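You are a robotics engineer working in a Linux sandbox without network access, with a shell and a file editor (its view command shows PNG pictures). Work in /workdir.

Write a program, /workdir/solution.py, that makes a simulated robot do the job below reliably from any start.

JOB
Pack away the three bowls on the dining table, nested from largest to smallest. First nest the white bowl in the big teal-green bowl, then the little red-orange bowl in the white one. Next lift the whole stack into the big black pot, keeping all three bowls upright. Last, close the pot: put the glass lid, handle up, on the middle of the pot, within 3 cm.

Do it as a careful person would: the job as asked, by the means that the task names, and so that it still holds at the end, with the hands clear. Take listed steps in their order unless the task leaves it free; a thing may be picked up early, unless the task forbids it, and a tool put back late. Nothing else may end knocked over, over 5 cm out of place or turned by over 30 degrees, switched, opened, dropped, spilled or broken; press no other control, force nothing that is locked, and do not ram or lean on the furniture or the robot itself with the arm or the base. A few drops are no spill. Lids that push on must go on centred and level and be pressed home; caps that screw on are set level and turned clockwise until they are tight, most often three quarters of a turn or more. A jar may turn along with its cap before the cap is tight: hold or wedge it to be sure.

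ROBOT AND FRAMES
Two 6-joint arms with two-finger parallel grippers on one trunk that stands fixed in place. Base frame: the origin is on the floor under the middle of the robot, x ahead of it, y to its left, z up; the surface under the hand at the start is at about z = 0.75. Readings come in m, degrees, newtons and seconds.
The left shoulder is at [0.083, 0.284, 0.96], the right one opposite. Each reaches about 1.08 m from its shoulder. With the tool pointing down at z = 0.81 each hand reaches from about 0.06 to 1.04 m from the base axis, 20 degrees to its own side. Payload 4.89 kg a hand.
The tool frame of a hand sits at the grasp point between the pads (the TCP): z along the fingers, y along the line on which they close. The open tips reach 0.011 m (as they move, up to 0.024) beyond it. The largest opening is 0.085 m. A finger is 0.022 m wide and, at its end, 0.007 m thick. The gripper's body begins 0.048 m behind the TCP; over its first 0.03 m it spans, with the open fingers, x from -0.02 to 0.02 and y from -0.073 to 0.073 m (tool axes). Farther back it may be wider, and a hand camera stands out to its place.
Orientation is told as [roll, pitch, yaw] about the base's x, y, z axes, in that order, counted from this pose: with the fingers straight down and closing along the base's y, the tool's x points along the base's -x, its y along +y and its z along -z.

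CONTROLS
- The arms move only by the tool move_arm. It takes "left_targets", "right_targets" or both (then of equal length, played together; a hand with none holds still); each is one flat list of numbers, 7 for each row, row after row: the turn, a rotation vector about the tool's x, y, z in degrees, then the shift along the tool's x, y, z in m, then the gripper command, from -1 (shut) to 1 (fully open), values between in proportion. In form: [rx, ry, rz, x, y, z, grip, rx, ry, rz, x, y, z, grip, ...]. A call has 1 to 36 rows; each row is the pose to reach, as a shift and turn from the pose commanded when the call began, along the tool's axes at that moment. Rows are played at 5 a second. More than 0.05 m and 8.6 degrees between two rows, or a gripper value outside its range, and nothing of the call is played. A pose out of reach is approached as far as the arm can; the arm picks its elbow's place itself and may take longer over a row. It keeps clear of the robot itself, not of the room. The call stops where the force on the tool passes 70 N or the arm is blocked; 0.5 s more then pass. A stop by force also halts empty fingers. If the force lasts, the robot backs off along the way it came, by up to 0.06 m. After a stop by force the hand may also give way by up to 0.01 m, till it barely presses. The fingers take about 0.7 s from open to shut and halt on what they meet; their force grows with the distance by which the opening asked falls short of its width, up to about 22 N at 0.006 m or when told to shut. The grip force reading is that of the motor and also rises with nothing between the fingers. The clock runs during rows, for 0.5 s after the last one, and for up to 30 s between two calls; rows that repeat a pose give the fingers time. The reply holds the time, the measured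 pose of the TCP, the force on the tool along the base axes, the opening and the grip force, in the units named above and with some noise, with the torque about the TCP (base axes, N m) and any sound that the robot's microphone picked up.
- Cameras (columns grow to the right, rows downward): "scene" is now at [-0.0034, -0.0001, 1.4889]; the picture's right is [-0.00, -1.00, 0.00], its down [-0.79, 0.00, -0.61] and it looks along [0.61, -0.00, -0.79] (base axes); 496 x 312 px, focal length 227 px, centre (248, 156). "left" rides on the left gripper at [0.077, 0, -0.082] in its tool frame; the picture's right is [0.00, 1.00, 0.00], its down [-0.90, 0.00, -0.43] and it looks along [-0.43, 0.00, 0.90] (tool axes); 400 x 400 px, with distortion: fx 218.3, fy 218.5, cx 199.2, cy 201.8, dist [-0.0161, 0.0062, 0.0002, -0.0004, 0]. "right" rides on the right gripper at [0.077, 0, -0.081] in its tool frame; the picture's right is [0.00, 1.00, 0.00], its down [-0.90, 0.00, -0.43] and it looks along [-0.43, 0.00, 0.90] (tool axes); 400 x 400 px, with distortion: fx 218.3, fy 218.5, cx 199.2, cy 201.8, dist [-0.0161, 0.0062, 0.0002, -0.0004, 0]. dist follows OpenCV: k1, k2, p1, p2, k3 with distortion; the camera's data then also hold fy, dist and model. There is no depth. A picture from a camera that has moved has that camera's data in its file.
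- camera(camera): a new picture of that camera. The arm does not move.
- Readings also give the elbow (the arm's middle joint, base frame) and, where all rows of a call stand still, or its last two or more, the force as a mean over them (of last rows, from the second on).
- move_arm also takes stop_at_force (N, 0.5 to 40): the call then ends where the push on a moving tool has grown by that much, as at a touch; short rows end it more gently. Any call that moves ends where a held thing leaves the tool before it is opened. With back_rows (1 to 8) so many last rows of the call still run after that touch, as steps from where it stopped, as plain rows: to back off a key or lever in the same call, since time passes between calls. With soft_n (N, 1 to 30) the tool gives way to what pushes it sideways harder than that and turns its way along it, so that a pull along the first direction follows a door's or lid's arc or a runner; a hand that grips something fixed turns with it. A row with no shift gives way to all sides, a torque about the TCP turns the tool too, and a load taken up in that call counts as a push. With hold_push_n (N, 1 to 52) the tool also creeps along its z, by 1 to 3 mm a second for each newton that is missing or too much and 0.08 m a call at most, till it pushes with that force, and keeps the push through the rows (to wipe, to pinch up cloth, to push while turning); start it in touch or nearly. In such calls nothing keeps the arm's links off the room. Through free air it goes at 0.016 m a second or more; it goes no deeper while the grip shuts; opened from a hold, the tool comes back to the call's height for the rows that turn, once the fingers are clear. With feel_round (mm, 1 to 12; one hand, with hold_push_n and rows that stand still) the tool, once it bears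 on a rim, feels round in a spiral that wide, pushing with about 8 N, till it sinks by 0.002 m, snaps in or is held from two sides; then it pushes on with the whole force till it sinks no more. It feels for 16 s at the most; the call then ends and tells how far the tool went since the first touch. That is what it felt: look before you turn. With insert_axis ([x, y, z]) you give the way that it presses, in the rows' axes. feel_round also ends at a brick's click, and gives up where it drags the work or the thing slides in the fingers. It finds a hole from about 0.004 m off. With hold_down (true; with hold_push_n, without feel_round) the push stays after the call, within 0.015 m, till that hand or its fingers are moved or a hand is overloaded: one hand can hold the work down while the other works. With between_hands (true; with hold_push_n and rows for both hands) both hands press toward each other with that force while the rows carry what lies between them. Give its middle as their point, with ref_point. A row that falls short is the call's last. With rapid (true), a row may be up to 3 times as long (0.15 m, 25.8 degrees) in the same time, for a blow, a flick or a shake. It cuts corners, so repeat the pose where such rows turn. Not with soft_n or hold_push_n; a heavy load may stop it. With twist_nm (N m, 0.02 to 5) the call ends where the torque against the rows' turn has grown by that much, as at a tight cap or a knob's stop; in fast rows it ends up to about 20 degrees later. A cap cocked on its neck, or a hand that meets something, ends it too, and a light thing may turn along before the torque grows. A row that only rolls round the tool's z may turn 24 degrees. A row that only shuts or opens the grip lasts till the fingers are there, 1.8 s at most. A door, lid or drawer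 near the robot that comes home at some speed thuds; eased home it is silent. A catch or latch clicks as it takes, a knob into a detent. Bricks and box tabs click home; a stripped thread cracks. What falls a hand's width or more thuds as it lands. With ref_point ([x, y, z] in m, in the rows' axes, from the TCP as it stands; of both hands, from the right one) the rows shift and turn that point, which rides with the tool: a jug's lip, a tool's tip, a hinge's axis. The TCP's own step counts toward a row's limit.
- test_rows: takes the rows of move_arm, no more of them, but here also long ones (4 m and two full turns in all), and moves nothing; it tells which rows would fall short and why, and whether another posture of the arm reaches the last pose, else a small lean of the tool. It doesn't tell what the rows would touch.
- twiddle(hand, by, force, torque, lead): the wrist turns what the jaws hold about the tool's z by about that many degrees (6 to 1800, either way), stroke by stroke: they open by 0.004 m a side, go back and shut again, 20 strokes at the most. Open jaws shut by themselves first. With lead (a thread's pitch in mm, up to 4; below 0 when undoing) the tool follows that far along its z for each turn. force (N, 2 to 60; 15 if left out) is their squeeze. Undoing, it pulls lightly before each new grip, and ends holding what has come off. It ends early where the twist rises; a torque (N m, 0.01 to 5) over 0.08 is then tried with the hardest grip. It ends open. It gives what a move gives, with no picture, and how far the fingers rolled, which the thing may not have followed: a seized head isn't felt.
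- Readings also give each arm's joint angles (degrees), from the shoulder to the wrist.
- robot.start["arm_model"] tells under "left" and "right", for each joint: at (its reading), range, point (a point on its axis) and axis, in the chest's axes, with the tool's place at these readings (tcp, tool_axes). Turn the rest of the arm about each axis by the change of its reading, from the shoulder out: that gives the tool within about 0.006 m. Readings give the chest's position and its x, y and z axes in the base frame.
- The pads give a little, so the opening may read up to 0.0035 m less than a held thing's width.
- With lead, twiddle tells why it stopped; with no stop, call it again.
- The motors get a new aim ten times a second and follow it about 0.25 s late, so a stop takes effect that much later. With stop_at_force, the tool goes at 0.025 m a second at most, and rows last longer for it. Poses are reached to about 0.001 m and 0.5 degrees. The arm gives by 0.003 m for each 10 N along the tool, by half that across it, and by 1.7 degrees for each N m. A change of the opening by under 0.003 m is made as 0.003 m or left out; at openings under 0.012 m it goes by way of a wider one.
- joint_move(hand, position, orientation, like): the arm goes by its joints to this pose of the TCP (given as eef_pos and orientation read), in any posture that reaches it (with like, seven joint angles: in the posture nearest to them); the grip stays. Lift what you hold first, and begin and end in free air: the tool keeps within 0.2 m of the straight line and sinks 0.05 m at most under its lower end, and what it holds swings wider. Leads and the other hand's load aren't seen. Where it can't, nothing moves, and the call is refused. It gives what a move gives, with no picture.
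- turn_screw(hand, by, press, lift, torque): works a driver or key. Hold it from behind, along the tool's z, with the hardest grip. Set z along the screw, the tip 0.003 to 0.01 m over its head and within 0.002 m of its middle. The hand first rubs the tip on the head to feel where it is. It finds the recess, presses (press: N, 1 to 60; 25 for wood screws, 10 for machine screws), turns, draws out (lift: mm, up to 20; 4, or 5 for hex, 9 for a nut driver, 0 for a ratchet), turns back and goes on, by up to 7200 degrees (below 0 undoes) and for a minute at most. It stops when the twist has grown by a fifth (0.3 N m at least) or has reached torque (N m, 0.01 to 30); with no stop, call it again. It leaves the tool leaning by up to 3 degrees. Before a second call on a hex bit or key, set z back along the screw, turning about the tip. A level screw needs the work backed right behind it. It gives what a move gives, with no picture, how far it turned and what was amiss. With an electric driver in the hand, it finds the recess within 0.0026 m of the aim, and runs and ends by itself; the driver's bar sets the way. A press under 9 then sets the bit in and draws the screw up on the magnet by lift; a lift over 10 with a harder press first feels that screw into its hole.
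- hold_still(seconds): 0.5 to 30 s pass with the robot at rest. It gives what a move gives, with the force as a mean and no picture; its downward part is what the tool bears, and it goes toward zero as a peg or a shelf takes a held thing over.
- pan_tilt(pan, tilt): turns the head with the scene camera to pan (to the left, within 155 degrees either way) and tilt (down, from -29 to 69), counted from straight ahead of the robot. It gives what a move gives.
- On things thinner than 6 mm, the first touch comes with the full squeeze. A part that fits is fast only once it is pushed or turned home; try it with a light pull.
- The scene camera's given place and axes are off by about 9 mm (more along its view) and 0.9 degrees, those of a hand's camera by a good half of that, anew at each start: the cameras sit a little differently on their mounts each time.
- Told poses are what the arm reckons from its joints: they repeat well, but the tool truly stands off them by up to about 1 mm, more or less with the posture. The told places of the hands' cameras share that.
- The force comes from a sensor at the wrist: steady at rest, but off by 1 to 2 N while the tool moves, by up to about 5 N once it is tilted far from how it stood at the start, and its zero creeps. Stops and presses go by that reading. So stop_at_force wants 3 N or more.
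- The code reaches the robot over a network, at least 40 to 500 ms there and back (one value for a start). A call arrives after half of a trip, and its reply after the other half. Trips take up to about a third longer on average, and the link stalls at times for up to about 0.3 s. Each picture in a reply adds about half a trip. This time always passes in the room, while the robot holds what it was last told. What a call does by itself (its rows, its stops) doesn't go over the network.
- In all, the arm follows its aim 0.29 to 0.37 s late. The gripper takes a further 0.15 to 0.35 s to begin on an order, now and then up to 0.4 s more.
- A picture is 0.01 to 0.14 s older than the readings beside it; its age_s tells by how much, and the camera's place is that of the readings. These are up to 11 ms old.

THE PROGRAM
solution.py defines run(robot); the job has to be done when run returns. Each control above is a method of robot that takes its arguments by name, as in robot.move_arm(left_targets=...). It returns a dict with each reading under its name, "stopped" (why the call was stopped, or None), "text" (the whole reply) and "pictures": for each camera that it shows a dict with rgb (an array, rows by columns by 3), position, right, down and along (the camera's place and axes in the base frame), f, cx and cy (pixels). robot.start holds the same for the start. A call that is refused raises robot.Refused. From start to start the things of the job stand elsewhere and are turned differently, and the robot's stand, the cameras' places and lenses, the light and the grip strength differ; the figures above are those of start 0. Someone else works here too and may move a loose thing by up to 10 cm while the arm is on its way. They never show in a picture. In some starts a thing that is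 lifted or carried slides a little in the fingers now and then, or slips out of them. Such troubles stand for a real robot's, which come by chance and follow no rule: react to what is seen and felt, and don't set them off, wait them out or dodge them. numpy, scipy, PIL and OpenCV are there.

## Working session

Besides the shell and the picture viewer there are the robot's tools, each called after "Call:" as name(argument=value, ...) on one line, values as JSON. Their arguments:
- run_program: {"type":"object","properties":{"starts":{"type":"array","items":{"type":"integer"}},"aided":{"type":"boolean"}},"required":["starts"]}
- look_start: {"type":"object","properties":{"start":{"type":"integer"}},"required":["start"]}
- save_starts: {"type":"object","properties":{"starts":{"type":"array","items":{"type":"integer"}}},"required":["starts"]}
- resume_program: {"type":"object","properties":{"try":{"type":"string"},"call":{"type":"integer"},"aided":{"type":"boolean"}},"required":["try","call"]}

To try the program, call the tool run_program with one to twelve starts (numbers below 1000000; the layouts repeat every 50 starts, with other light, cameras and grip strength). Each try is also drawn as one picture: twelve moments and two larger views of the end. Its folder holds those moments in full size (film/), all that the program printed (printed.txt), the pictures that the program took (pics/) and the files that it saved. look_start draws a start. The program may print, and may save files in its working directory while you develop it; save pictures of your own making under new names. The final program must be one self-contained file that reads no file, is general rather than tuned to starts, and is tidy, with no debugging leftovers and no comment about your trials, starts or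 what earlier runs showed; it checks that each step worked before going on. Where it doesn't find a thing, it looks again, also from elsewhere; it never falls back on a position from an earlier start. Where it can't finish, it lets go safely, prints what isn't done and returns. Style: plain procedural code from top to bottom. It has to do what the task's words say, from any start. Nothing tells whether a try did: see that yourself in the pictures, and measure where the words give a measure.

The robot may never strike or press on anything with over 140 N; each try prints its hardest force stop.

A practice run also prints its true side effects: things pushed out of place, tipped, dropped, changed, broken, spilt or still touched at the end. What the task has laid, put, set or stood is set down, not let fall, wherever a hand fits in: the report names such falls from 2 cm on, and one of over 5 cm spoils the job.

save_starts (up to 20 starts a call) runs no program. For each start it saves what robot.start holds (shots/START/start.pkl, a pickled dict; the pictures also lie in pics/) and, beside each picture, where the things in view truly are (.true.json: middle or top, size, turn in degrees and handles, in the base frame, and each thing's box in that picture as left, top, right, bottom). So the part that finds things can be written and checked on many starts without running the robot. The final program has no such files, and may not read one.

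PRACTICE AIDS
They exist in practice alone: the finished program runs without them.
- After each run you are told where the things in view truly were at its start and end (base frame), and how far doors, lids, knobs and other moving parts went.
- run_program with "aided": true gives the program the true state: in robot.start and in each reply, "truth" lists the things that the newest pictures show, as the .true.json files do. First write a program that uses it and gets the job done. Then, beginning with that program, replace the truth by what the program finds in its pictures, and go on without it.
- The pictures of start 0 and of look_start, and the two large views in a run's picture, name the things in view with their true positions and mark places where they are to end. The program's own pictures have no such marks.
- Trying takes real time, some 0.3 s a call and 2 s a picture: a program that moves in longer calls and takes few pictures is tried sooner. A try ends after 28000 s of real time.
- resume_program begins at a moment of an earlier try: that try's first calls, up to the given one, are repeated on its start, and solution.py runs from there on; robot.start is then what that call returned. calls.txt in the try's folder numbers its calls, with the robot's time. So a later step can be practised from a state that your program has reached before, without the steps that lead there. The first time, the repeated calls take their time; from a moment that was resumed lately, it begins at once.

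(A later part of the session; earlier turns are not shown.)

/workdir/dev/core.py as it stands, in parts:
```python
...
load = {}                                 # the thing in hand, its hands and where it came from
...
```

Call:
run_program(starts=[30,31,32,33,34,35,36,37,38,39])

```text
start 30: the program ran to its end; ended at 467 s after 269 calls; force stops 0; side effects: none; picture: runs/026_start30/film.png
truly, at the start (base frame, m): soup bowl middle [0.411, 0.266, 0.783], turned 137.0 degrees; snack bowl middle [0.457, 0.007, 0.796], turned -79.0 degrees; salsa bowl middle [0.61, 0.32, 0.772], turned 90.0 degrees; stock pot top [0.72, 0.03, 0.755], turned 90.0 degrees; pot lid middle [0.551, -0.332, 0.783], turned 103.0 degrees; stock pot middle [0.72, 0.03, 0.816], turned 90.0 degrees; domino middle [0.564, 0.359, 0.754], turned 160.0 degrees; domino middle [0.582, 0.411, 0.754], turned 137.0 degrees; domino middle [0.644, 0.41, 0.754], turned 152.0 degrees; domino middle [0.57, 0.461, 0.754], turned -176.0 degrees; domino middle [0.627, 0.46, 0.754], turned -118.0 degrees; domino middle [0.692, 0.443, 0.754], turned 164.0 degrees; domino middle [0.759, 0.354, 0.754], turned 158.0 degrees; domino middle [0.734, 0.412, 0.754], turned -129.0 degrees; domino middle [0.621, 0.531, 0.754], turned 157.0 degrees; domino middle [0.535, 0.547, 0.754], turned -26.0 degrees
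truly, at the end (base frame, m): soup bowl middle [0.719, 0.023, 0.794], turned 137.0 degrees; snack bowl middle [0.721, 0.037, 0.8], turned -75.0 degrees; salsa bowl middle [0.718, 0.02, 0.79], turned 101.0 degrees; pot lid middle [0.72, 0.028, 0.916], turned 34.0 degrees; stock pot middle [0.72, 0.03, 0.816], turned 90.0 degrees; domino box middle [0.43, 0.55, 0.775], turned 94.0 degrees; domino middle [0.535, 0.547, 0.754], turned -26.0 degrees; domino middle [0.553, 0.591, 0.754], turned -84.0 degrees; domino middle [0.57, 0.461, 0.754], turned -176.0 degrees; domino middle [0.6, 0.594, 0.754], turned 123.0 degrees; domino middle [0.582, 0.411, 0.754], turned 137.0 degrees; domino middle [0.621, 0.531, 0.754], turned 157.0 degrees; domino middle [0.627, 0.46, 0.754], turned -118.0 degrees; domino middle [0.563, 0.359, 0.754], turned 159.0 degrees; domino middle [0.644, 0.41, 0.754], turned 152.0 degrees; domino middle [0.533, 0.733, 0.754], turned -53.0 degrees
truly, parts that move: remote cooler key slides from 0 (shut) to 2 (open) mm: -0 at the start, -0 to -0 on the way, -0 at the end; remote warmer key slides from 0 (shut) to 2 (open) mm: -0 at the start, -0 to -0 on the way, -0 at the end; remote power key slides from 0 (shut) to 2 (open) mm: -0 at the start, -0 to -0 on the way, -0 at the end
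Done: the bowls are nested in the closed pot.

start 31: the program ran to its end; ended at 270 s after 171 calls; force stops 0; side effects: none; picture: runs/026_start31/film.png
truly, at the start (base frame, m): soup bowl middle [0.382, 0.181, 0.783], turned 137.0 degrees; snack bowl middle [0.44, -0.05, 0.796], turned 90.0 degrees; salsa bowl middle [0.61, 0.27, 0.772], turned 90.0 degrees; stock pot top [0.688, -0.003, 0.755], turned 89.0 degrees; pot lid middle [0.634, -0.357, 0.783], turned -2.0 degrees; stock pot middle [0.688, -0.003, 0.816], turned 89.0 degrees; domino middle [0.564, 0.309, 0.754], turned 160.0 degrees; domino middle [0.582, 0.361, 0.754], turned 137.0 degrees; domino middle [0.57, 0.411, 0.754], turned -176.0 degrees; domino middle [0.644, 0.36, 0.754], turned 152.0 degrees; domino middle [0.627, 0.41, 0.754], turned -118.0 degrees
truly, at the end (base frame, m): soup bowl middle [0.689, -0.004, 0.794], turned 135.0 degrees; snack bowl middle [0.69, -0.005, 0.8], turned 89.0 degrees; salsa bowl middle [0.688, -0.005, 0.79], turned 89.0 degrees; pot lid middle [0.687, -0.005, 0.916], turned 34.0 degrees; stock pot middle [0.688, -0.003, 0.816], turned 89.0 degrees; domino box middle [0.43, 0.5, 0.775], turned 94.0 degrees; domino middle [0.535, 0.497, 0.754], turned -26.0 degrees; domino middle [0.553, 0.541, 0.754], turned -84.0 degrees; domino middle [0.6, 0.544, 0.754], turned 123.0 degrees; domino middle [0.57, 0.411, 0.754], turned -176.0 degrees; domino middle [0.621, 0.481, 0.754], turned 157.0 degrees; domino middle [0.533, 0.683, 0.754], turned -53.0 degrees; domino middle [0.584, 0.672, 0.754], turned -86.0 degrees; domino middle [0.582, 0.361, 0.754], turned 137.0 degrees; domino middle [0.627, 0.41, 0.754], turned -118.0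 degrees; domino middle [0.664, 0.57, 0.754], turned -96.0 degrees
truly, parts that move: remote cooler key slides from 0 (shut) to 2 (open) mm: -0 at the start, -0 to -0 on the way, -0 at the end; remote warmer key slides from 0 (shut) to 2 (open) mm: -0 at the start, -0 to -0 on the way, -0 at the end; remote power key slides from 0 (shut) to 2 (open) mm: -0 at the start, -0 to -0 on the way, -0 at the end
Done: the bowls are nested in the closed pot.

start 32: the program ran to its end; ended at 319 s after 202 calls; force stops 0; side effects: none; picture: runs/026_start32/film.png
truly, at the start (base frame, m): soup bowl middle [0.393, 0.354, 0.783], turned -85.0 degrees; snack bowl middle [0.442, 0.106, 0.796], turned -94.0 degrees; salsa bowl middle [0.61, 0.37, 0.772], turned 90.0 degrees; stock pot top [0.768, 0.127, 0.755], turned 89.0 degrees; pot lid middle [0.586, -0.251, 0.783], turned -104.0 degrees; stock pot middle [0.768, 0.127, 0.816], turned 89.0 degrees; domino middle [0.564, 0.409, 0.754], turned 160.0 degrees; domino middle [0.582, 0.461, 0.754], turned 137.0 degrees; domino middle [0.57, 0.511, 0.754], turned -176.0 degrees; domino box middle [0.43, 0.6, 0.775], turned 94.0 degrees; domino middle [0.644, 0.46, 0.754], turned 152.0 degrees; domino middle [0.627, 0.51, 0.754], turned -118.0 degrees; domino middle [0.535, 0.597, 0.754], turned -26.0 degrees; domino middle [0.621, 0.581, 0.754], turned 157.0 degrees; domino middle [0.692, 0.493, 0.754], turned 164.0 degrees; domino middle [0.553, 0.641, 0.754], turned -84.0 degrees
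truly, at the end (base frame, m): soup bowl middle [0.764, 0.124, 0.794], turned -81.0 degrees; snack bowl middle [0.767, 0.12, 0.8], turned -97.0 degrees; salsa bowl middle [0.765, 0.122, 0.79], turned 94.0 degrees; pot lid middle [0.768, 0.127, 0.916], turned -142.0 degrees; stock pot middle [0.768, 0.127, 0.816], turned 89.0 degrees; domino box middle [0.43, 0.6, 0.775], turned 94.0 degrees; domino middle [0.535, 0.597, 0.754], turned -26.0 degrees; domino middle [0.57, 0.511, 0.754], turned -176.0 degrees; domino middle [0.582, 0.461, 0.754], turned 137.0 degrees; domino middle [0.564, 0.409, 0.754], turned 160.0 degrees; domino middle [0.553, 0.641, 0.754], turned -84.0 degrees; domino middle [0.627, 0.51, 0.754], turned -118.0 degrees; domino middle [0.621, 0.581, 0.754], turned 157.0 degrees; domino middle [0.6, 0.644, 0.754], turned 123.0 degrees; domino middle [0.644, 0.46, 0.754], turned 152.0 degrees; domino middle [0.684, 0.578, 0.754], turned 126.0 degrees
truly, parts that move: remote cooler key slides from 0 (shut) to 2 (open) mm: -0 at the start, -0 to -0 on the way, -0 at the end; remote warmer key slides from 0 (shut) to 2 (open) mm: -0 at the start, -0 to -0 on the way, -0 at the end; remote power key slides from 0 (shut) to 2 (open) mm: -0 at the start, -0 to -0 on the way, -0 at the end
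Done: the bowls are nested in the closed pot.

start 33: the program ran to its end; ended at 261 s after 171 calls; force stops 0; side effects: none; picture: runs/026_start33/film.png
truly, at the start (base frame, m): soup bowl middle [0.391, 0.273, 0.783], turned -38.0 degrees; snack bowl middle [0.457, -0.057, 0.796], turned -9.0 degrees; salsa bowl middle [0.61, 0.27, 0.772], turned 90.0 degrees; stock pot top [0.72, -0.02, 0.755], turned 90.0 degrees; pot lid middle [0.491, -0.377, 0.783], turned 82.0 degrees; stock pot middle [0.72, -0.02, 0.816], turned 90.0 degrees; domino middle [0.564, 0.309, 0.754], turned 160.0 degrees; domino middle [0.582, 0.361, 0.754], turned 137.0 degrees; domino middle [0.644, 0.36, 0.754], turned 152.0 degrees; domino middle [0.627, 0.41, 0.754], turned -118.0 degrees; domino middle [0.57, 0.411, 0.754], turned -176.0 degrees; domino middle [0.759, 0.304, 0.754], turned 158.0 degrees; domino middle [0.692, 0.393, 0.754], turned 164.0 degrees; domino middle [0.734, 0.362, 0.754], turned -129.0 degrees; domino middle [0.621, 0.481, 0.754], turned 157.0 degrees; domino middle [0.818, 0.327, 0.754], turned -20.0 degrees
truly, at the end (base frame, m): soup bowl middle [0.72, -0.02, 0.794], turned -47.0 degrees; snack bowl middle [0.719, -0.02, 0.8], turned -12.0 degrees; salsa bowl middle [0.721, -0.022, 0.79], turned 88.0 degrees; pot lid middle [0.718, -0.023, 0.916], turned 31.0 degrees; stock pot middle [0.72, -0.02, 0.816], turned 90.0 degrees; domino box middle [0.43, 0.5, 0.775], turned 94.0 degrees; domino middle [0.535, 0.497, 0.754], turned -26.0 degrees; domino middle [0.553, 0.541, 0.754], turned -84.0 degrees; domino middle [0.6, 0.544, 0.754], turned 123.0 degrees; domino middle [0.57, 0.411, 0.754], turned -176.0 degrees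; domino middle [0.621, 0.481, 0.754], turned 157.0 degrees; domino middle [0.533, 0.683, 0.754], turned -53.0 degrees; domino middle [0.584, 0.672, 0.754], turned -86.0 degrees; domino middle [0.582, 0.361, 0.754], turned 137.0 degrees; domino middle [0.627, 0.41, 0.754], turned -118.0 degrees; domino middle [0.664, 0.57, 0.754], turned -96.0 degrees
truly, parts that move: remote cooler key slides from 0 (shut) to 2 (open) mm: -0 at the start, -0 to -0 on the way, -0 at the end; remote warmer key slides from 0 (shut) to 2 (open) mm: -0 at the start, -0 to -0 on the way, -0 at the end; remote power key slides from 0 (shut) to 2 (open) mm: -0 at the start, -0 to -0 on the way, -0 at the end
Done: the bowls are nested in the closed pot.

start 34: the program ran to its end; ended at 308 s after 203 calls; force stops 0; side effects: none; picture: runs/026_start34/film.png
truly, at the start (base frame, m): soup bowl middle [0.397, 0.25, 0.783], turned 107.0 degrees; snack bowl middle [0.396, 0.001, 0.796], turned -93.0 degrees; salsa bowl middle [0.61, 0.32, 0.772], turned 90.0 degrees; stock pot top [0.72, 0.03, 0.755], turned 90.0 degrees; pot lid middle [0.608, -0.319, 0.783], turned -99.0 degrees; stock pot middle [0.72, 0.03, 0.816], turned 90.0 degrees; domino middle [0.564, 0.359, 0.754], turned 160.0 degrees; domino middle [0.644, 0.41, 0.754], turned 152.0 degrees; domino middle [0.582, 0.411, 0.754], turned 137.0 degrees; domino middle [0.627, 0.46, 0.754], turned -118.0 degrees; domino middle [0.692, 0.443, 0.754], turned 164.0 degrees; domino middle [0.57, 0.461, 0.754], turned -176.0 degrees; domino middle [0.759, 0.354, 0.754], turned 158.0 degrees; domino middle [0.734, 0.412, 0.754], turned -129.0 degrees; domino middle [0.621, 0.531, 0.754], turned 157.0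 degrees; domino middle [0.818, 0.377, 0.754], turned -20.0 degrees
truly, at the end (base frame, m): soup bowl middle [0.72, 0.025, 0.794], turned 104.0 degrees; snack bowl middle [0.719, 0.032, 0.8], turned -96.0 degrees; salsa bowl middle [0.721, 0.023, 0.79], turned 92.0 degrees; pot lid middle [0.72, 0.03, 0.916], turned -146.0 degrees; stock pot middle [0.72, 0.03, 0.816], turned 90.0 degrees; domino box middle [0.43, 0.55, 0.775], turned 94.0 degrees; domino middle [0.535, 0.547, 0.754], turned -26.0 degrees; domino middle [0.553, 0.591, 0.754], turned -84.0 degrees; domino middle [0.57, 0.461, 0.754], turned -176.0 degrees; domino middle [0.6, 0.594, 0.754], turned 123.0 degrees; domino middle [0.582, 0.411, 0.754], turned 137.0 degrees; domino middle [0.621, 0.531, 0.754], turned 157.0 degrees; domino middle [0.627, 0.46, 0.754], turned -118.0 degrees; domino middle [0.564, 0.359, 0.754], turned 160.0 degrees; domino middle [0.644, 0.41, 0.754], turned 152.0 degrees; domino middle [0.533, 0.733, 0.754], turned -53.0 degrees
truly, parts that move: remote cooler key slides from 0 (shut) to 2 (open) mm: -0 at the start, -0 to -0 on the way, -0 at the end; remote warmer key slides from 0 (shut) to 2 (open) mm: -0 at the start, -0 to -0 on the way, -0 at the end; remote power key slides from 0 (shut) to 2 (open) mm: -0 at the start, -0 to -0 on the way, -0 at the end
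Done: the bowls are nested in the closed pot.

start 35: the program ran to its end; ended at 319 s after 202 calls; force stops 0; side effects: none; picture: runs/026_start35/film.png
truly, at the start (base frame, m): soup bowl middle [0.399, 0.277, 0.783], turned 88.0 degrees; snack bowl middle [0.433, 0.012, 0.796], turned 20.0 degrees; salsa bowl middle [0.61, 0.37, 0.772], turned 90.0 degrees; stock pot top [0.72, 0.08, 0.755], turned 90.0 degrees; pot lid middle [0.407, -0.297, 0.783], turned 5.0 degrees; stock pot middle [0.72, 0.08, 0.816], turned 90.0 degrees; domino middle [0.644, 0.46, 0.754], turned 152.0 degrees; domino middle [0.564, 0.409, 0.754], turned 160.0 degrees; domino middle [0.582, 0.461, 0.754], turned 137.0 degrees; domino middle [0.627, 0.51, 0.754], turned -118.0 degrees; domino middle [0.692, 0.493, 0.754], turned 164.0 degrees; domino middle [0.57, 0.511, 0.754], turned -176.0 degrees; domino middle [0.734, 0.462, 0.754], turned -129.0 degrees; domino middle [0.759, 0.404, 0.754], turned 158.0 degrees; domino middle [0.621, 0.581, 0.754], turned 157.0 degrees; domino middle [0.684, 0.578, 0.754], turned 126.0 degrees
truly, at the end (base frame, m): soup bowl middle [0.72, 0.081, 0.794], turned 86.0 degrees; snack bowl middle [0.72, 0.086, 0.8], turned 17.0 degrees; salsa bowl middle [0.721, 0.077, 0.79], turned 89.0 degrees; pot lid middle [0.721, 0.078, 0.916], turned 37.0 degrees; stock pot middle [0.72, 0.08, 0.816], turned 90.0 degrees; domino box middle [0.43, 0.6, 0.775], turned 94.0 degrees; domino middle [0.535, 0.597, 0.754], turned -26.0 degrees; domino middle [0.57, 0.511, 0.754], turned -176.0 degrees; domino middle [0.582, 0.461, 0.754], turned 137.0 degrees; domino middle [0.564, 0.409, 0.754], turned 160.0 degrees; domino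 middle [0.553, 0.641, 0.754], turned -84.0 degrees; domino middle [0.627, 0.51, 0.754], turned -118.0 degrees; domino middle [0.621, 0.581, 0.754], turned 157.0 degrees; domino middle [0.6, 0.644, 0.754], turned 123.0 degrees; domino middle [0.644, 0.46, 0.754], turned 152.0 degrees; domino middle [0.684, 0.578, 0.754], turned 126.0 degrees
truly, parts that move: remote cooler key slides from 0 (shut) to 2 (open) mm: -0 at the start, -0 to -0 on the way, -0 at the end; remote warmer key slides from 0 (shut) to 2 (open) mm: -0 at the start, -0 to -0 on the way, -0 at the end; remote power key slides from 0 (shut) to 2 (open) mm: -0 at the start, -0 to -0 on the way, -0 at the end
Done: the bowls are nested in the closed pot.

start 36: the program ran to its end; ended at 317 s after 173 calls; force stops 0; side effects: none; picture: runs/026_start36/film.png
truly, at the start (base frame, m): soup bowl middle [0.445, 0.197, 0.783], turned -159.0 degrees; snack bowl middle [0.5, -0.052, 0.796], turned -15.0 degrees; salsa bowl middle [0.66, 0.27, 0.772], turned 90.0 degrees; stock pot top [0.77, -0.02, 0.755], turned 90.0 degrees; pot lid middle [0.628, -0.366, 0.783], turned 174.0 degrees; stock pot middle [0.77, -0.02, 0.816], turned 90.0 degrees; domino middle [0.614, 0.309, 0.754], turned 160.0 degrees; domino middle [0.632, 0.361, 0.754], turned 137.0 degrees; domino middle [0.62, 0.411, 0.754], turned -176.0 degrees; domino box middle [0.48, 0.5, 0.775], turned 94.0 degrees; domino middle [0.694, 0.36, 0.754], turned 152.0 degrees
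truly, at the end (base frame, m): soup bowl middle [0.77, -0.026, 0.794], turned -165.0 degrees; snack bowl middle [0.77, -0.024, 0.8], turned -15.0 degrees; salsa bowl middle [0.77, -0.026, 0.79], turned 93.0 degrees; pot lid middle [0.77, -0.021, 0.916], turned -151.0 degrees; stock pot middle [0.77, -0.02, 0.816], turned 90.0 degrees; domino box middle [0.48, 0.5, 0.775], turned 94.0 degrees; domino middle [0.585, 0.497, 0.754], turned -26.0 degrees; domino middle [0.603, 0.541, 0.754], turned -84.0 degrees; domino middle [0.65, 0.544, 0.754], turned 123.0 degrees; domino middle [0.62, 0.411, 0.754], turned -176.0 degrees; domino middle [0.583, 0.683, 0.754], turned -53.0 degrees; domino middle [0.671, 0.481, 0.754], turned 157.0 degrees; domino middle [0.634, 0.672, 0.754], turned -86.0 degrees; domino middle [0.632, 0.361, 0.754], turned 137.0 degrees; domino middle [0.677, 0.41, 0.754], turned -118.0 degrees; domino middle [0.614, 0.309, 0.754], turned 160.0 degrees
truly, parts that move: remote cooler key slides from 0 (shut) to 2 (open) mm: -0 at the start, -0 to -0 on the way, -0 at the end; remote warmer key slides from 0 (shut) to 2 (open) mm: -0 at the start, -0 to -0 on the way, -0 at the end
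Done: the bowls are nested in the closed pot.

start 37: the program ran to its end; ended at 266 s after 172 calls; force stops 0; side effects: none; picture: runs/026_start37/film.png
truly, at the start (base frame, m): soup bowl middle [0.414, 0.21, 0.783], turned 49.0 degrees; snack bowl middle [0.417, -0.083, 0.796], turned -98.0 degrees; salsa bowl middle [0.61, 0.27, 0.772], turned 90.0 degrees; stock pot top [0.72, -0.02, 0.755], turned 90.0 degrees; pot lid middle [0.484, -0.383, 0.783], turned 11.0 degrees; stock pot middle [0.72, -0.02, 0.816], turned 90.0 degrees; domino middle [0.564, 0.309, 0.754], turned 160.0 degrees; domino middle [0.582, 0.361, 0.754], turned 137.0 degrees; domino middle [0.644, 0.36, 0.754], turned 152.0 degrees; domino middle [0.627, 0.41, 0.754], turned -118.0 degrees; domino middle [0.57, 0.411, 0.754], turned -176.0 degrees; domino middle [0.692, 0.393, 0.754], turned 164.0 degrees; domino middle [0.759, 0.304, 0.754], turned 158.0 degrees; domino middle [0.734, 0.362, 0.754], turned -129.0 degrees; domino middle [0.621, 0.481, 0.754], turned 157.0 degrees; domino middle [0.818, 0.327, 0.754], turned -20.0 degrees
truly, at the end (base frame, m): soup bowl middle [0.72, -0.02, 0.794], turned 43.0 degrees; snack bowl middle [0.72, -0.02, 0.8], turned -100.0 degrees; salsa bowl middle [0.719, -0.021, 0.79], turned 90.0 degrees; pot lid middle [0.718, -0.023, 0.916], turned 31.0 degrees; stock pot middle [0.72, -0.02, 0.816], turned 90.0 degrees; domino box middle [0.43, 0.5, 0.775], turned 94.0 degrees; domino middle [0.535, 0.497, 0.754], turned -26.0 degrees; domino middle [0.553, 0.541, 0.754], turned -84.0 degrees; domino middle [0.6, 0.544, 0.754], turned 123.0 degrees; domino middle [0.57, 0.411, 0.754], turned -176.0 degrees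; domino middle [0.621, 0.481, 0.754], turned 157.0 degrees; domino middle [0.533, 0.683, 0.754], turned -53.0 degrees; domino middle [0.584, 0.672, 0.754], turned -86.0 degrees; domino middle [0.582, 0.361, 0.754], turned 137.0 degrees; domino middle [0.627, 0.41, 0.754], turned -118.0 degrees; domino middle [0.664, 0.57, 0.754], turned -96.0 degrees
truly, parts that move: remote cooler key slides from 0 (shut) to 2 (open) mm: -0 at the start, -0 to -0 on the way, -0 at the end; remote warmer key slides from 0 (shut) to 2 (open) mm: -0 at the start, -0 to -0 on the way, -0 at the end; remote power key slides from 0 (shut) to 2 (open) mm: -0 at the start, -0 to -0 on the way, -0 at the end
Done: the bowls are nested in the closed pot.

start 38: the program ran to its end; ended at 282 s after 171 calls; force stops 0; side effects: none; picture: runs/026_start38/film.png
truly, at the start (base frame, m): soup bowl middle [0.416, 0.197, 0.783], turned 78.0 degrees; snack bowl middle [0.44, -0.05, 0.796], turned 90.0 degrees; salsa bowl middle [0.61, 0.27, 0.772], turned 90.0 degrees; stock pot top [0.72, -0.02, 0.755], turned 90.0 degrees; pot lid middle [0.55, -0.361, 0.783], turned 95.0 degrees; stock pot middle [0.72, -0.02, 0.816], turned 90.0 degrees; domino middle [0.582, 0.361, 0.754], turned 137.0 degrees; domino middle [0.564, 0.309, 0.754], turned 160.0 degrees; domino middle [0.644, 0.36, 0.754], turned 152.0 degrees; domino middle [0.57, 0.411, 0.754], turned -176.0 degrees; domino middle [0.627, 0.41, 0.754], turned -118.0 degrees; domino middle [0.692, 0.393, 0.754], turned 164.0 degrees; domino middle [0.621, 0.481, 0.754], turned 157.0 degrees; domino middle [0.734, 0.362, 0.754], turned -129.0 degrees; domino middle [0.535, 0.497, 0.754], turned -26.0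 degrees; domino middle [0.684, 0.478, 0.754], turned 126.0 degrees
truly, at the end (base frame, m): soup bowl middle [0.72, -0.022, 0.794], turned 75.0 degrees; snack bowl middle [0.72, -0.019, 0.8], turned 90.0 degrees; salsa bowl middle [0.721, -0.025, 0.79], turned 91.0 degrees; pot lid middle [0.718, -0.022, 0.916], turned 31.0 degrees; stock pot middle [0.72, -0.02, 0.816], turned 90.0 degrees; domino box middle [0.43, 0.5, 0.775], turned 94.0 degrees; domino middle [0.535, 0.497, 0.754], turned -26.0 degrees; domino middle [0.553, 0.541, 0.754], turned -84.0 degrees; domino middle [0.6, 0.544, 0.754], turned 123.0 degrees; domino middle [0.57, 0.411, 0.754], turned -176.0 degrees; domino middle [0.621, 0.481, 0.754], turned 157.0 degrees; domino middle [0.533, 0.683, 0.754], turned -53.0 degrees; domino middle [0.584, 0.672, 0.754], turned -86.0 degrees; domino middle [0.582, 0.361, 0.754], turned 137.0 degrees; domino middle [0.627, 0.41, 0.754], turned -118.0 degrees; domino middle [0.664, 0.57, 0.754], turned -96.0 degrees
truly, parts that move: remote cooler key slides from 0 (shut) to 2 (open) mm: -0 at the start, -0 to -0 on the way, -0 at the end; remote warmer key slides from 0 (shut) to 2 (open) mm: -0 at the start, -0 to -0 on the way, -0 at the end; remote power key slides from 0 (shut) to 2 (open) mm: -0 at the start, -0 to -0 on the way, -0 at the end
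Done: the bowls are nested in the closed pot.

start 39: the program ran to its end; ended at 329 s after 204 calls; force stops 0; side effects: none; picture: runs/026_start39/film.png
truly, at the start (base frame, m): soup bowl middle [0.465, 0.329, 0.783], turned -81.0 degrees; snack bowl middle [0.503, 0.011, 0.796], turned 6.0 degrees; salsa bowl middle [0.66, 0.32, 0.772], turned 90.0 degrees; stock pot top [0.77, 0.03, 0.755], turned 90.0 degrees; pot lid middle [0.768, -0.328, 0.783], turned 69.0 degrees; stock pot middle [0.77, 0.03, 0.816], turned 90.0 degrees; domino middle [0.614, 0.359, 0.754], turned 160.0 degrees; domino middle [0.632, 0.411, 0.754], turned 137.0 degrees; domino middle [0.62, 0.461, 0.754], turned -176.0 degrees; domino middle [0.694, 0.41, 0.754], turned 152.0 degrees; domino middle [0.677, 0.46, 0.754], turned -118.0 degrees; domino box middle [0.48, 0.55, 0.775], turned 94.0 degrees; domino middle [0.742, 0.443, 0.754], turned 164.0 degrees; domino middle [0.585, 0.547, 0.754], turned -26.0 degrees; domino middle [0.671, 0.531, 0.754], turned 157.0 degrees; domino middle [0.784, 0.412, 0.754], turned -129.0 degrees
truly, at the end (base frame, m): soup bowl middle [0.769, 0.03, 0.794], turned -73.0 degrees; snack bowl middle [0.771, 0.033, 0.8], turned 8.0 degrees; salsa bowl middle [0.771, 0.026, 0.79], turned 87.0 degrees; pot lid middle [0.77, 0.028, 0.916], turned 32.0 degrees; stock pot middle [0.77, 0.03, 0.816], turned 90.0 degrees; domino box middle [0.48, 0.55, 0.775], turned 94.0 degrees; domino middle [0.585, 0.547, 0.754], turned -26.0 degrees; domino middle [0.603, 0.591, 0.754], turned -84.0 degrees; domino middle [0.62, 0.461, 0.754], turned -176.0 degrees; domino middle [0.632, 0.411, 0.754], turned 137.0 degrees;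 domino middle [0.65, 0.594, 0.754], turned 123.0 degrees; domino middle [0.671, 0.531, 0.754], turned 157.0 degrees; domino middle [0.611, 0.363, 0.754], turned 161.0 degrees; domino middle [0.677, 0.46, 0.754], turned -118.0 degrees; domino middle [0.583, 0.733, 0.754], turned -53.0 degrees; domino middle [0.694, 0.41, 0.754], turned 152.0 degrees
truly, parts that move: remote cooler key slides from 0 (shut) to 2 (open) mm: -0 at the start, -0 to -0 on the way, -0 at the end; remote warmer key slides from 0 (shut) to 2 (open) mm: -0 at the start, -0 to -0 on the way, -0 at the end; remote power key slides from 0 (shut) to 2 (open) mm: -0 at the start, -0 to -0 on the way, -0 at the end
Done: the bowls are nested in the closed pot.
```

```bash
cd /workdir; head -5 runs/026_start30/calls.txt | cut -c1-250; for s in 30 31 32 33 34 35 36 37 38 39; do echo == $s; grep -i "left the\|slid\|thud\|blocked\|sound\|refus" runs/026_start$s/calls.txt | cut -c1-220; done; ls runs/026_start30/film; cmp solution.py runs/026_start30/solution.py && echo same
```

```text
1 4.5 s move_arm
2 6.5 s move_arm
3 6.9 s camera
4 11.1 s move_arm
5 11.3 s camera
== 30
== 31
== 32
== 33
== 34
== 35
== 36
== 37
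== 38
== 39
00_0s.png
01_29s.png
02_50s.png
03_77s.png
04_104s.png
05_132s.png
06_157s.png
07_198s.png
08_262s.png
09_331s.png
10_391s.png
11_467s.png
same
```

View /workdir/runs/026_start30/film.png

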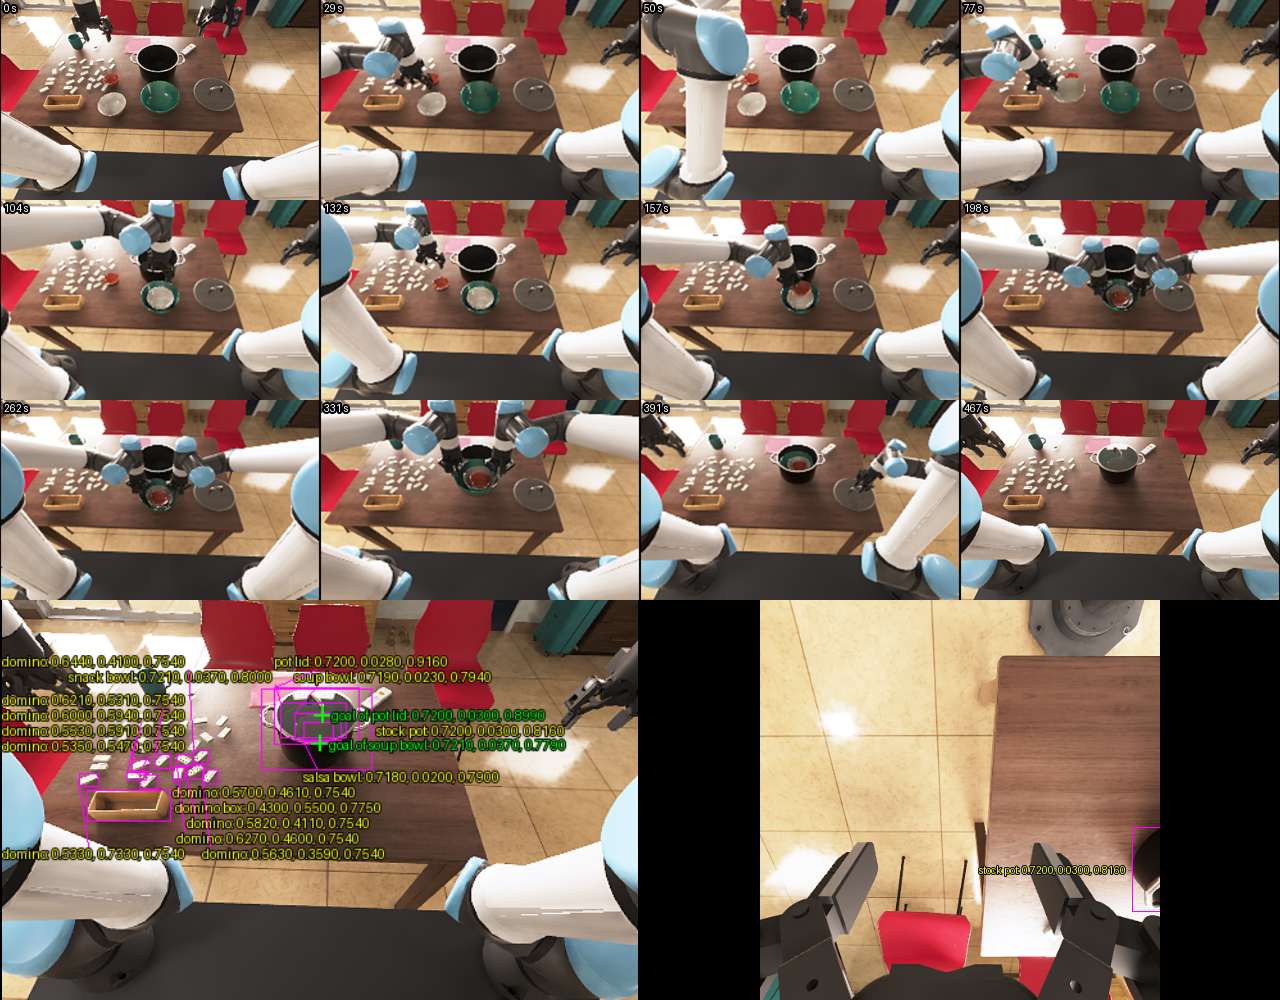

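```bash
cd /workdir; python3 - <<'E'
import glob,os,json
for s in (31,30,32,34,35,39,36):
    d=f'runs/026_start{s}'
    calls=[l.split() for l in open(d+'/calls.txt')]
    pat=''.join({'move_arm':'m','camera':'C','test_rows':'t','pan_tilt':'P'}[c[3]] for c in calls)
    print(s,len(calls),pat)
    pics=sorted(p for p in glob.glob(d+'/pics/*.json') if not os.path.basename(p).startswith('000'))
    cams=[c for c in calls if c[3]=='camera']
    if s!=36: print('   ',' '.join(f"{i}:{os.path.basename(p)[4]}{json.load(open(p))['position'][2]*100:.0f}" for i,p in enumerate(pics) if i>=12))
E
```

```text
31 171 mmCmCmCmCmCmmmCmCmCmCmCmmCmCmCttttttttttttttmmCmCmmCmmCtmCmmmmmmCmCmCttttttttttttttttmmCmCmmCmmCtmCmmmmmmCmmCmCtmmCCmCCmmCCmtmCCmtmCCmmmmmmmCmCmmmCtmmCmmmmmmtmCCmmmmmmmCmm
    12:l103 13:l96 14:l90 15:l92 16:l102 17:l102 18:l108 19:l108 20:l101 21:l94 22:l88 23:l90 24:l104 25:l104 26:l108 27:l115 28:l108 29:l99 30:r99 31:l93 32:r93 33:l95 34:r95 35:l108 36:r109 37:l99 38:r100 39:l115 40:l108 41:r113 42:r92 43:l114 44:r103 45:r113
30 269 mmCmCmCmCmCmmmCmCmCmCmCmmCmCmCtttttttttttttttmmCmCmmCmmCtmCmmmmmmCmCmCttttttttttttttttmmCmmmCmCttttttttttttttttmmCmCmmCmmCtmCmmmmmCmmCmCtmmCCmCCmmmmmmmmmmmmmmmCmCmCtmmCCmCCmmmmmmmmmmmmmmmCmCmCtmmCCmCCmmCCmtmCCmtmCCmmmmmmmmmmmCmCmmmCtmmCmmmmmmmCmCtmmCmmmmmmtmCCmmmmmmCmm
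    12:l103 13:l96 14:l90 15:l92 16:l102 17:l103 18:l108 19:l108 20:l101 21:l94 22:l108 23:l101 24:l94 25:l88 26:l90 27:l100 28:l100 29:l108 30:l115 31:l108 32:l99 33:r99 34:l93 35:r93 36:l115 37:l108 38:l111 39:l99 40:r99 41:l93 42:r93 43:l115 44:l108 45:l111 46:l99 47:r99 48:l93 49:r93 50:l95 51:r95 52:l108 53:r108 54:l100 55:r100 56:l115 57:l108 58:r113 59:r92 60:r113 61:r116 62:r92 63:l114 64:r103 65:r113
32 202 mmmCmCmCmCmCmmmCmCmCmCmCmmCmCmCttttttttttttttttmmCmCmmCmmCtmCmmmmmmCmCmCttttttttttttttttmmCmCmmmCmCmCttttttttttttttttmmCmCmmCmmCtmCmmmmmmCmmCmCtmmCCmCCmmCCmtmCCmtmCCmmmmmmmCmCmmmCtmmCmmmmmmtmCCmmmmmmCmm
    12:l103 13:l96 14:l90 15:l92 16:l102 17:l102 18:l108 19:l108 20:l101 21:l94 22:l88 23:l108 24:l101 25:l101 26:l94 27:l88 28:l90 29:l100 30:l100 31:l108 32:l115 33:l108 34:l99 35:r99 36:l93 37:r93 38:l95 39:r95 40:l108 41:r109 42:l100 43:r100 44:l115 45:l108 46:r113 47:r92 48:l114 49:r102 50:r113
34 203 mmmCmCmCmCmCmmmCmCmCmCmCmmCmCmCttttttttttttttttmmCmCmmmCmCmCttttttttttttttttmmCmCmmCmmCtmCmmmmmmCmCmCttttttttttttttttmmCmCmmCmmCtmCmmmmmmCmmCmCtmmCCmCCmmCCmtmCCmtmCCmmmmmmmCmCmmmCtmmCmmmmmmtmCCmmmmmmmCmm
    12:l103 13:l96 14:l90 15:l108 16:l103 17:l103 18:l96 19:l90 20:l92 21:l102 22:l102 23:l108 24:l108 25:l101 26:l94 27:l88 28:l91 29:l100 30:l100 31:l108 32:l115 33:l108 34:l99 35:r99 36:l93 37:r93 38:l95 39:r95 40:l109 41:r108 42:l100 43:r100 44:l115 45:l108 46:r113 47:r92 48:l114 49:r103 50:r113
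35 202 mmmCmCmCmCmCmmmCmCmCmCmCmmCmCmCttttttttttttttttmmCmCmmmCmCmCtttttttttttttttmmCmCmmCmmCtmCmmmmmmCmCmCttttttttttttttttmmCmCmmCmmCtmCmmmmmmCmmCmCtmmCCmCCmmCCmtmCCmtmCCmmmmmmmCmCmmmCtmmCmmmmmmtmCCmmmmmmmCmm
    12:l103 13:l96 14:l90 15:l108 16:l103 17:l103 18:l96 19:l90 20:l92 21:l102 22:l102 23:l108 24:l108 25:l101 26:l94 27:l88 28:l90 29:l100 30:l100 31:l108 32:l115 33:l108 34:l99 35:r99 36:l93 37:r93 38:l95 39:r95 40:l108 41:r108 42:l100 43:r99 44:l115 45:l108 46:r113 47:r92 48:l114 49:r103 50:r113
39 204 mmCmCmCmCmCmmmCmCmCmCmCmmCmCmCttttttttttttttttmmCmCmmCmmmmmCmCttttttttttttttttmmCmCmmCmmCtmCmmmmmmCmCmCttttttttttttttttmmCmCmmCmmCtmCmmmmmmCmmCmCtmmCCmCCmmCCmtmCCmtmCCmmmmmmmCmCmmmCtmmCmmmmmmtmCCmmmmmmCmm
    12:l103 13:l96 14:l90 15:l92 16:l108 17:l103 18:l96 19:l90 20:l92 21:l102 22:l102 23:l108 24:l108 25:l101 26:l94 27:l88 28:l91 29:l100 30:l101 31:l108 32:l115 33:l108 34:l99 35:r99 36:l93 37:r93 38:l95 39:r95 40:l108 41:r108 42:l99 43:r100 44:l115 45:l108 46:r113 47:r92 48:l114 49:r103 50:r113
36 173 mmCmCmCmCmCmmmCmCmCmCmCmmCmCmCttttttttttttttttmmCmCmmCmmCtmCmmmmmmCmCmCttttttttttttttttmmCmCmmCmmCtmCmmmmmmCmmCmCtmmCCmCCmmCCmtmCCmtmCCmmmmmmmCmCmmmCtmmCmmmmmmtmCCmmmmmmmCmm
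```

```bash
cd /workdir; python3 - <<'E'
import glob,os,cv2,numpy as np
def pics(s): return sorted(p for p in glob.glob(f'runs/026_start{s}/pics/*.png') if not os.path.basename(p).startswith('000'))
rows=[(32,[20,21,22,24,25,27]),(34,[12,13,14,16,17,19]),(35,[12,13,14,16,17,19]),(39,[13,14,15,17,19,20]),(30,[20,21,23,31,37,44]),(30,[54,55,57,58,59,60])]
out=[]
for s,ix in rows:
    P=pics(s); r=[]
    for i in ix:
        im=cv2.resize(cv2.imread(P[i]),(220,220),interpolation=cv2.INTER_AREA); cv2.putText(im,f'{s}:{i}',(4,16),0,0.55,(255,0,255),2); r.append(im)
    out.append(np.hstack(r))
cv2.imwrite('/tmp/m.png',np.vstack(out))
E
sed -n '136,200p' runs/026_start30/calls.txt | awk '{printf "%s:%s%s ",$1,$2,substr($4,1,1)}'; echo; sed -n '200,269p' runs/026_start30/calls.txt | awk '{printf "%s:%s%s ",$1,$2,substr($4,1,1)}'
```

```text
136:182.2c 137:182.9t 138:186.3m 139:188.7m 140:188.9c 141:189.2c 142:193.6m 143:193.8c 144:194.1c 145:195.9m 146:197.9m 147:199.2m 148:201.0m 149:202.8m 150:204.6m 151:206.4m 152:208.3m 153:210.5m 154:212.6m 155:214.4m 156:216.0m 157:219.2m 158:221.2m 159:223.6m 160:223.8c 161:226.6m 162:226.8c 163:228.5m 164:228.7c 165:246.6t 166:250.0m 167:252.2m 168:252.4c 169:252.7c 170:257.2m 171:257.4c 172:257.7c 173:259.5m 174:261.5m 175:262.8m 176:264.6m 177:266.4m 178:268.2m 179:270.1m 180:271.9m 181:274.1m 182:276.0m 183:277.8m 184:279.4m 185:282.6m 186:284.6m 187:287.1m 188:287.3c 189:290.1m 190:290.4c 191:292.1m 192:292.4c 193:312.7t 194:316.1m 195:318.6m 196:318.8c 197:319.1c 198:323.6m 199:323.8c 200:324.1c 
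200:324.1c 201:325.9m 202:327.7m 203:327.9c 204:328.2c 205:331.1m 206:331.3t 207:334.6m 208:334.8c 209:335.1c 210:342.3m 211:342.5t 212:343.7m 213:343.9c 214:344.2c 215:346.1m 216:347.3m 217:349.7m 218:350.9m 219:354.1m 220:355.6m 221:357.4m 222:359.4m 223:363.2m 224:365.0m 225:366.9m 226:367.0c 227:368.9m 228:369.1c 229:371.3m 230:375.1m 231:377.3m 232:377.5c 233:378.7t 234:382.7m 235:386.8m 236:386.9c 237:391.4m 238:393.6m 239:395.4m 240:397.1m 241:399.1m 242:400.9m 243:404.9m 244:405.1c 245:406.8m 246:407.0c 247:419.1t 248:423.0m 249:427.2m 250:427.7c 251:431.9m 252:433.5m 253:435.3m 254:437.8m 255:440.6m 256:443.4m 257:443.6t 258:446.7m 259:446.9c 260:447.2c 261:451.2m 262:452.8m 263:454.6m 264:457.4m 265:458.9m 266:460.5m 267:460.7c 268:463.2m 269:467.2m 
```

View /tmp/m.png

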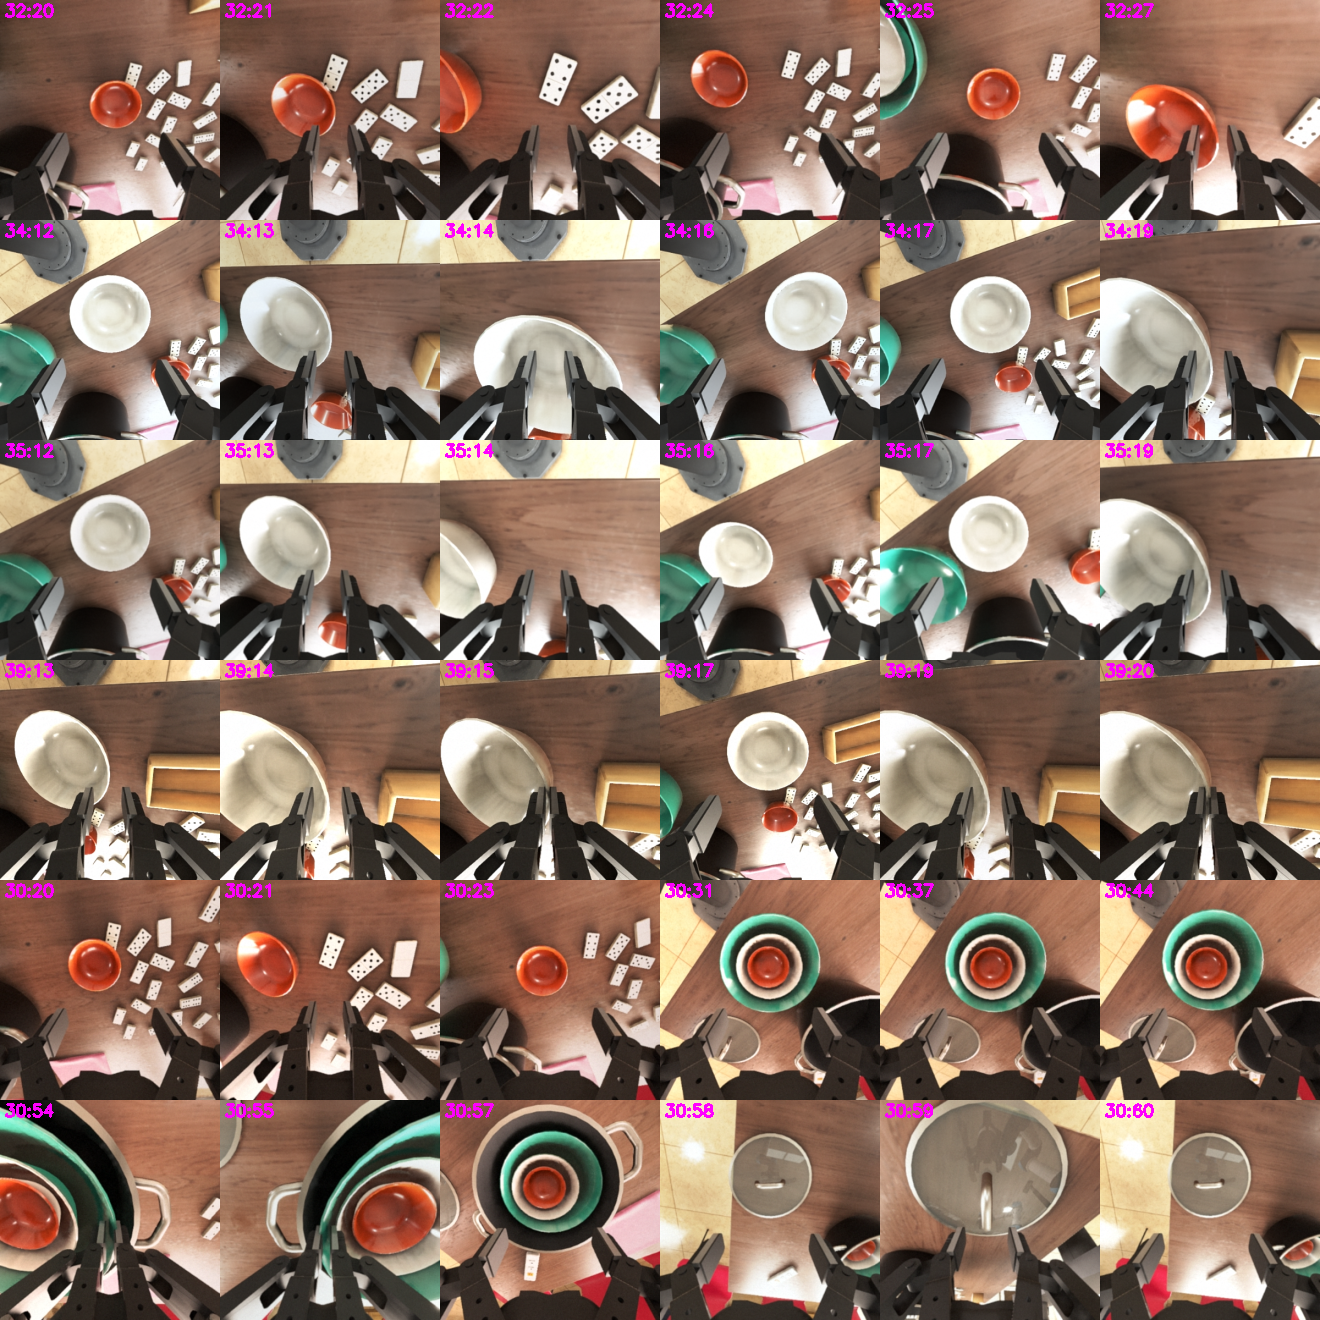

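```bash
cd /workdir; python3 - <<'E'
import glob,os,cv2,numpy as np
top,bot=[],[]
for s in range(30,40):
    P=sorted(p for p in glob.glob(f'runs/026_start{s}/pics/*.png') if not os.path.basename(p).startswith('000'))
    a=cv2.resize(cv2.imread(P[-1]),(240,240),interpolation=cv2.INTER_AREA); cv2.putText(a,str(s),(4,18),0,0.6,(255,0,255),2)
    f=cv2.imread(sorted(glob.glob(f'runs/026_start{s}/film/*.png'))[-1]); h,w=f.shape[:2]
    b=cv2.resize(f[:int(h*.6),int(w*.2):int(w*.8)],(240,150),interpolation=cv2.INTER_AREA)
    (top if s<35 else bot).append(np.vstack([a,b]))
cv2.imwrite('/tmp/m.png',np.vstack([np.hstack(top),np.hstack(bot)]))
E
cmp solution.py dev/core.py && cmp solution.py runs/026_start39/solution.py && echo "final file = tested file"
```

```text
final file = tested file
```

View /tmp/m.png

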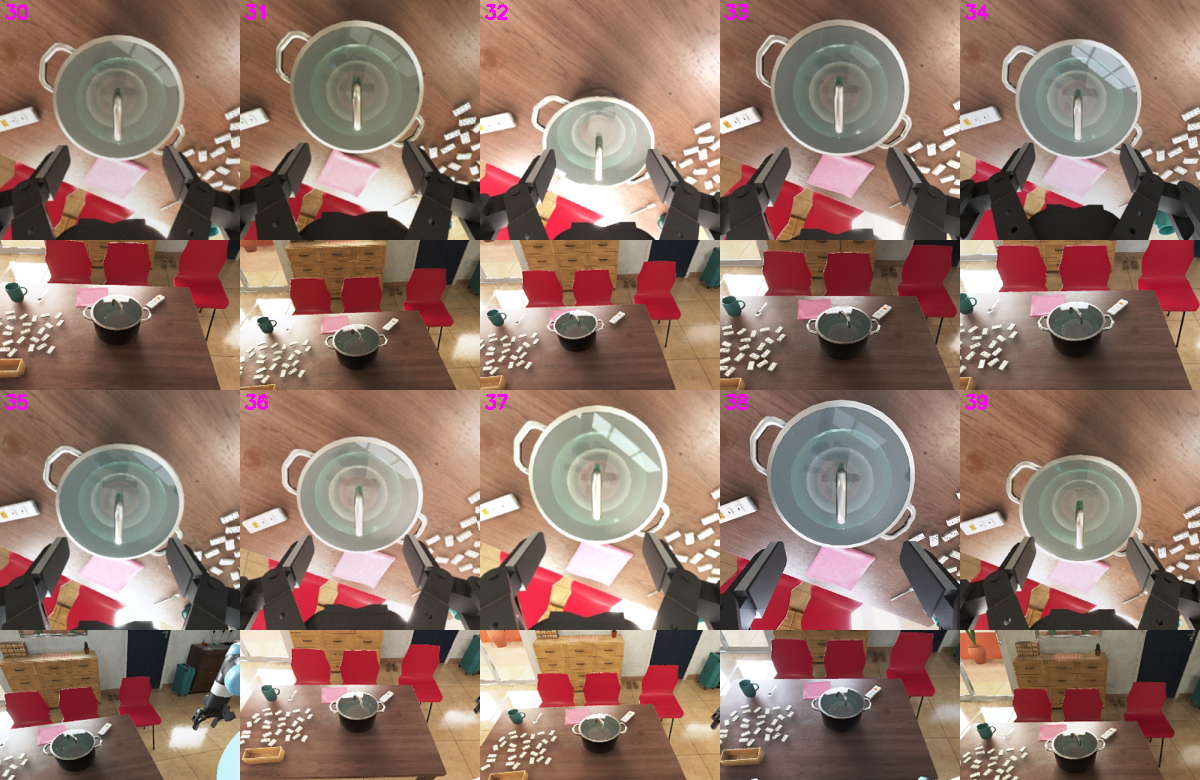

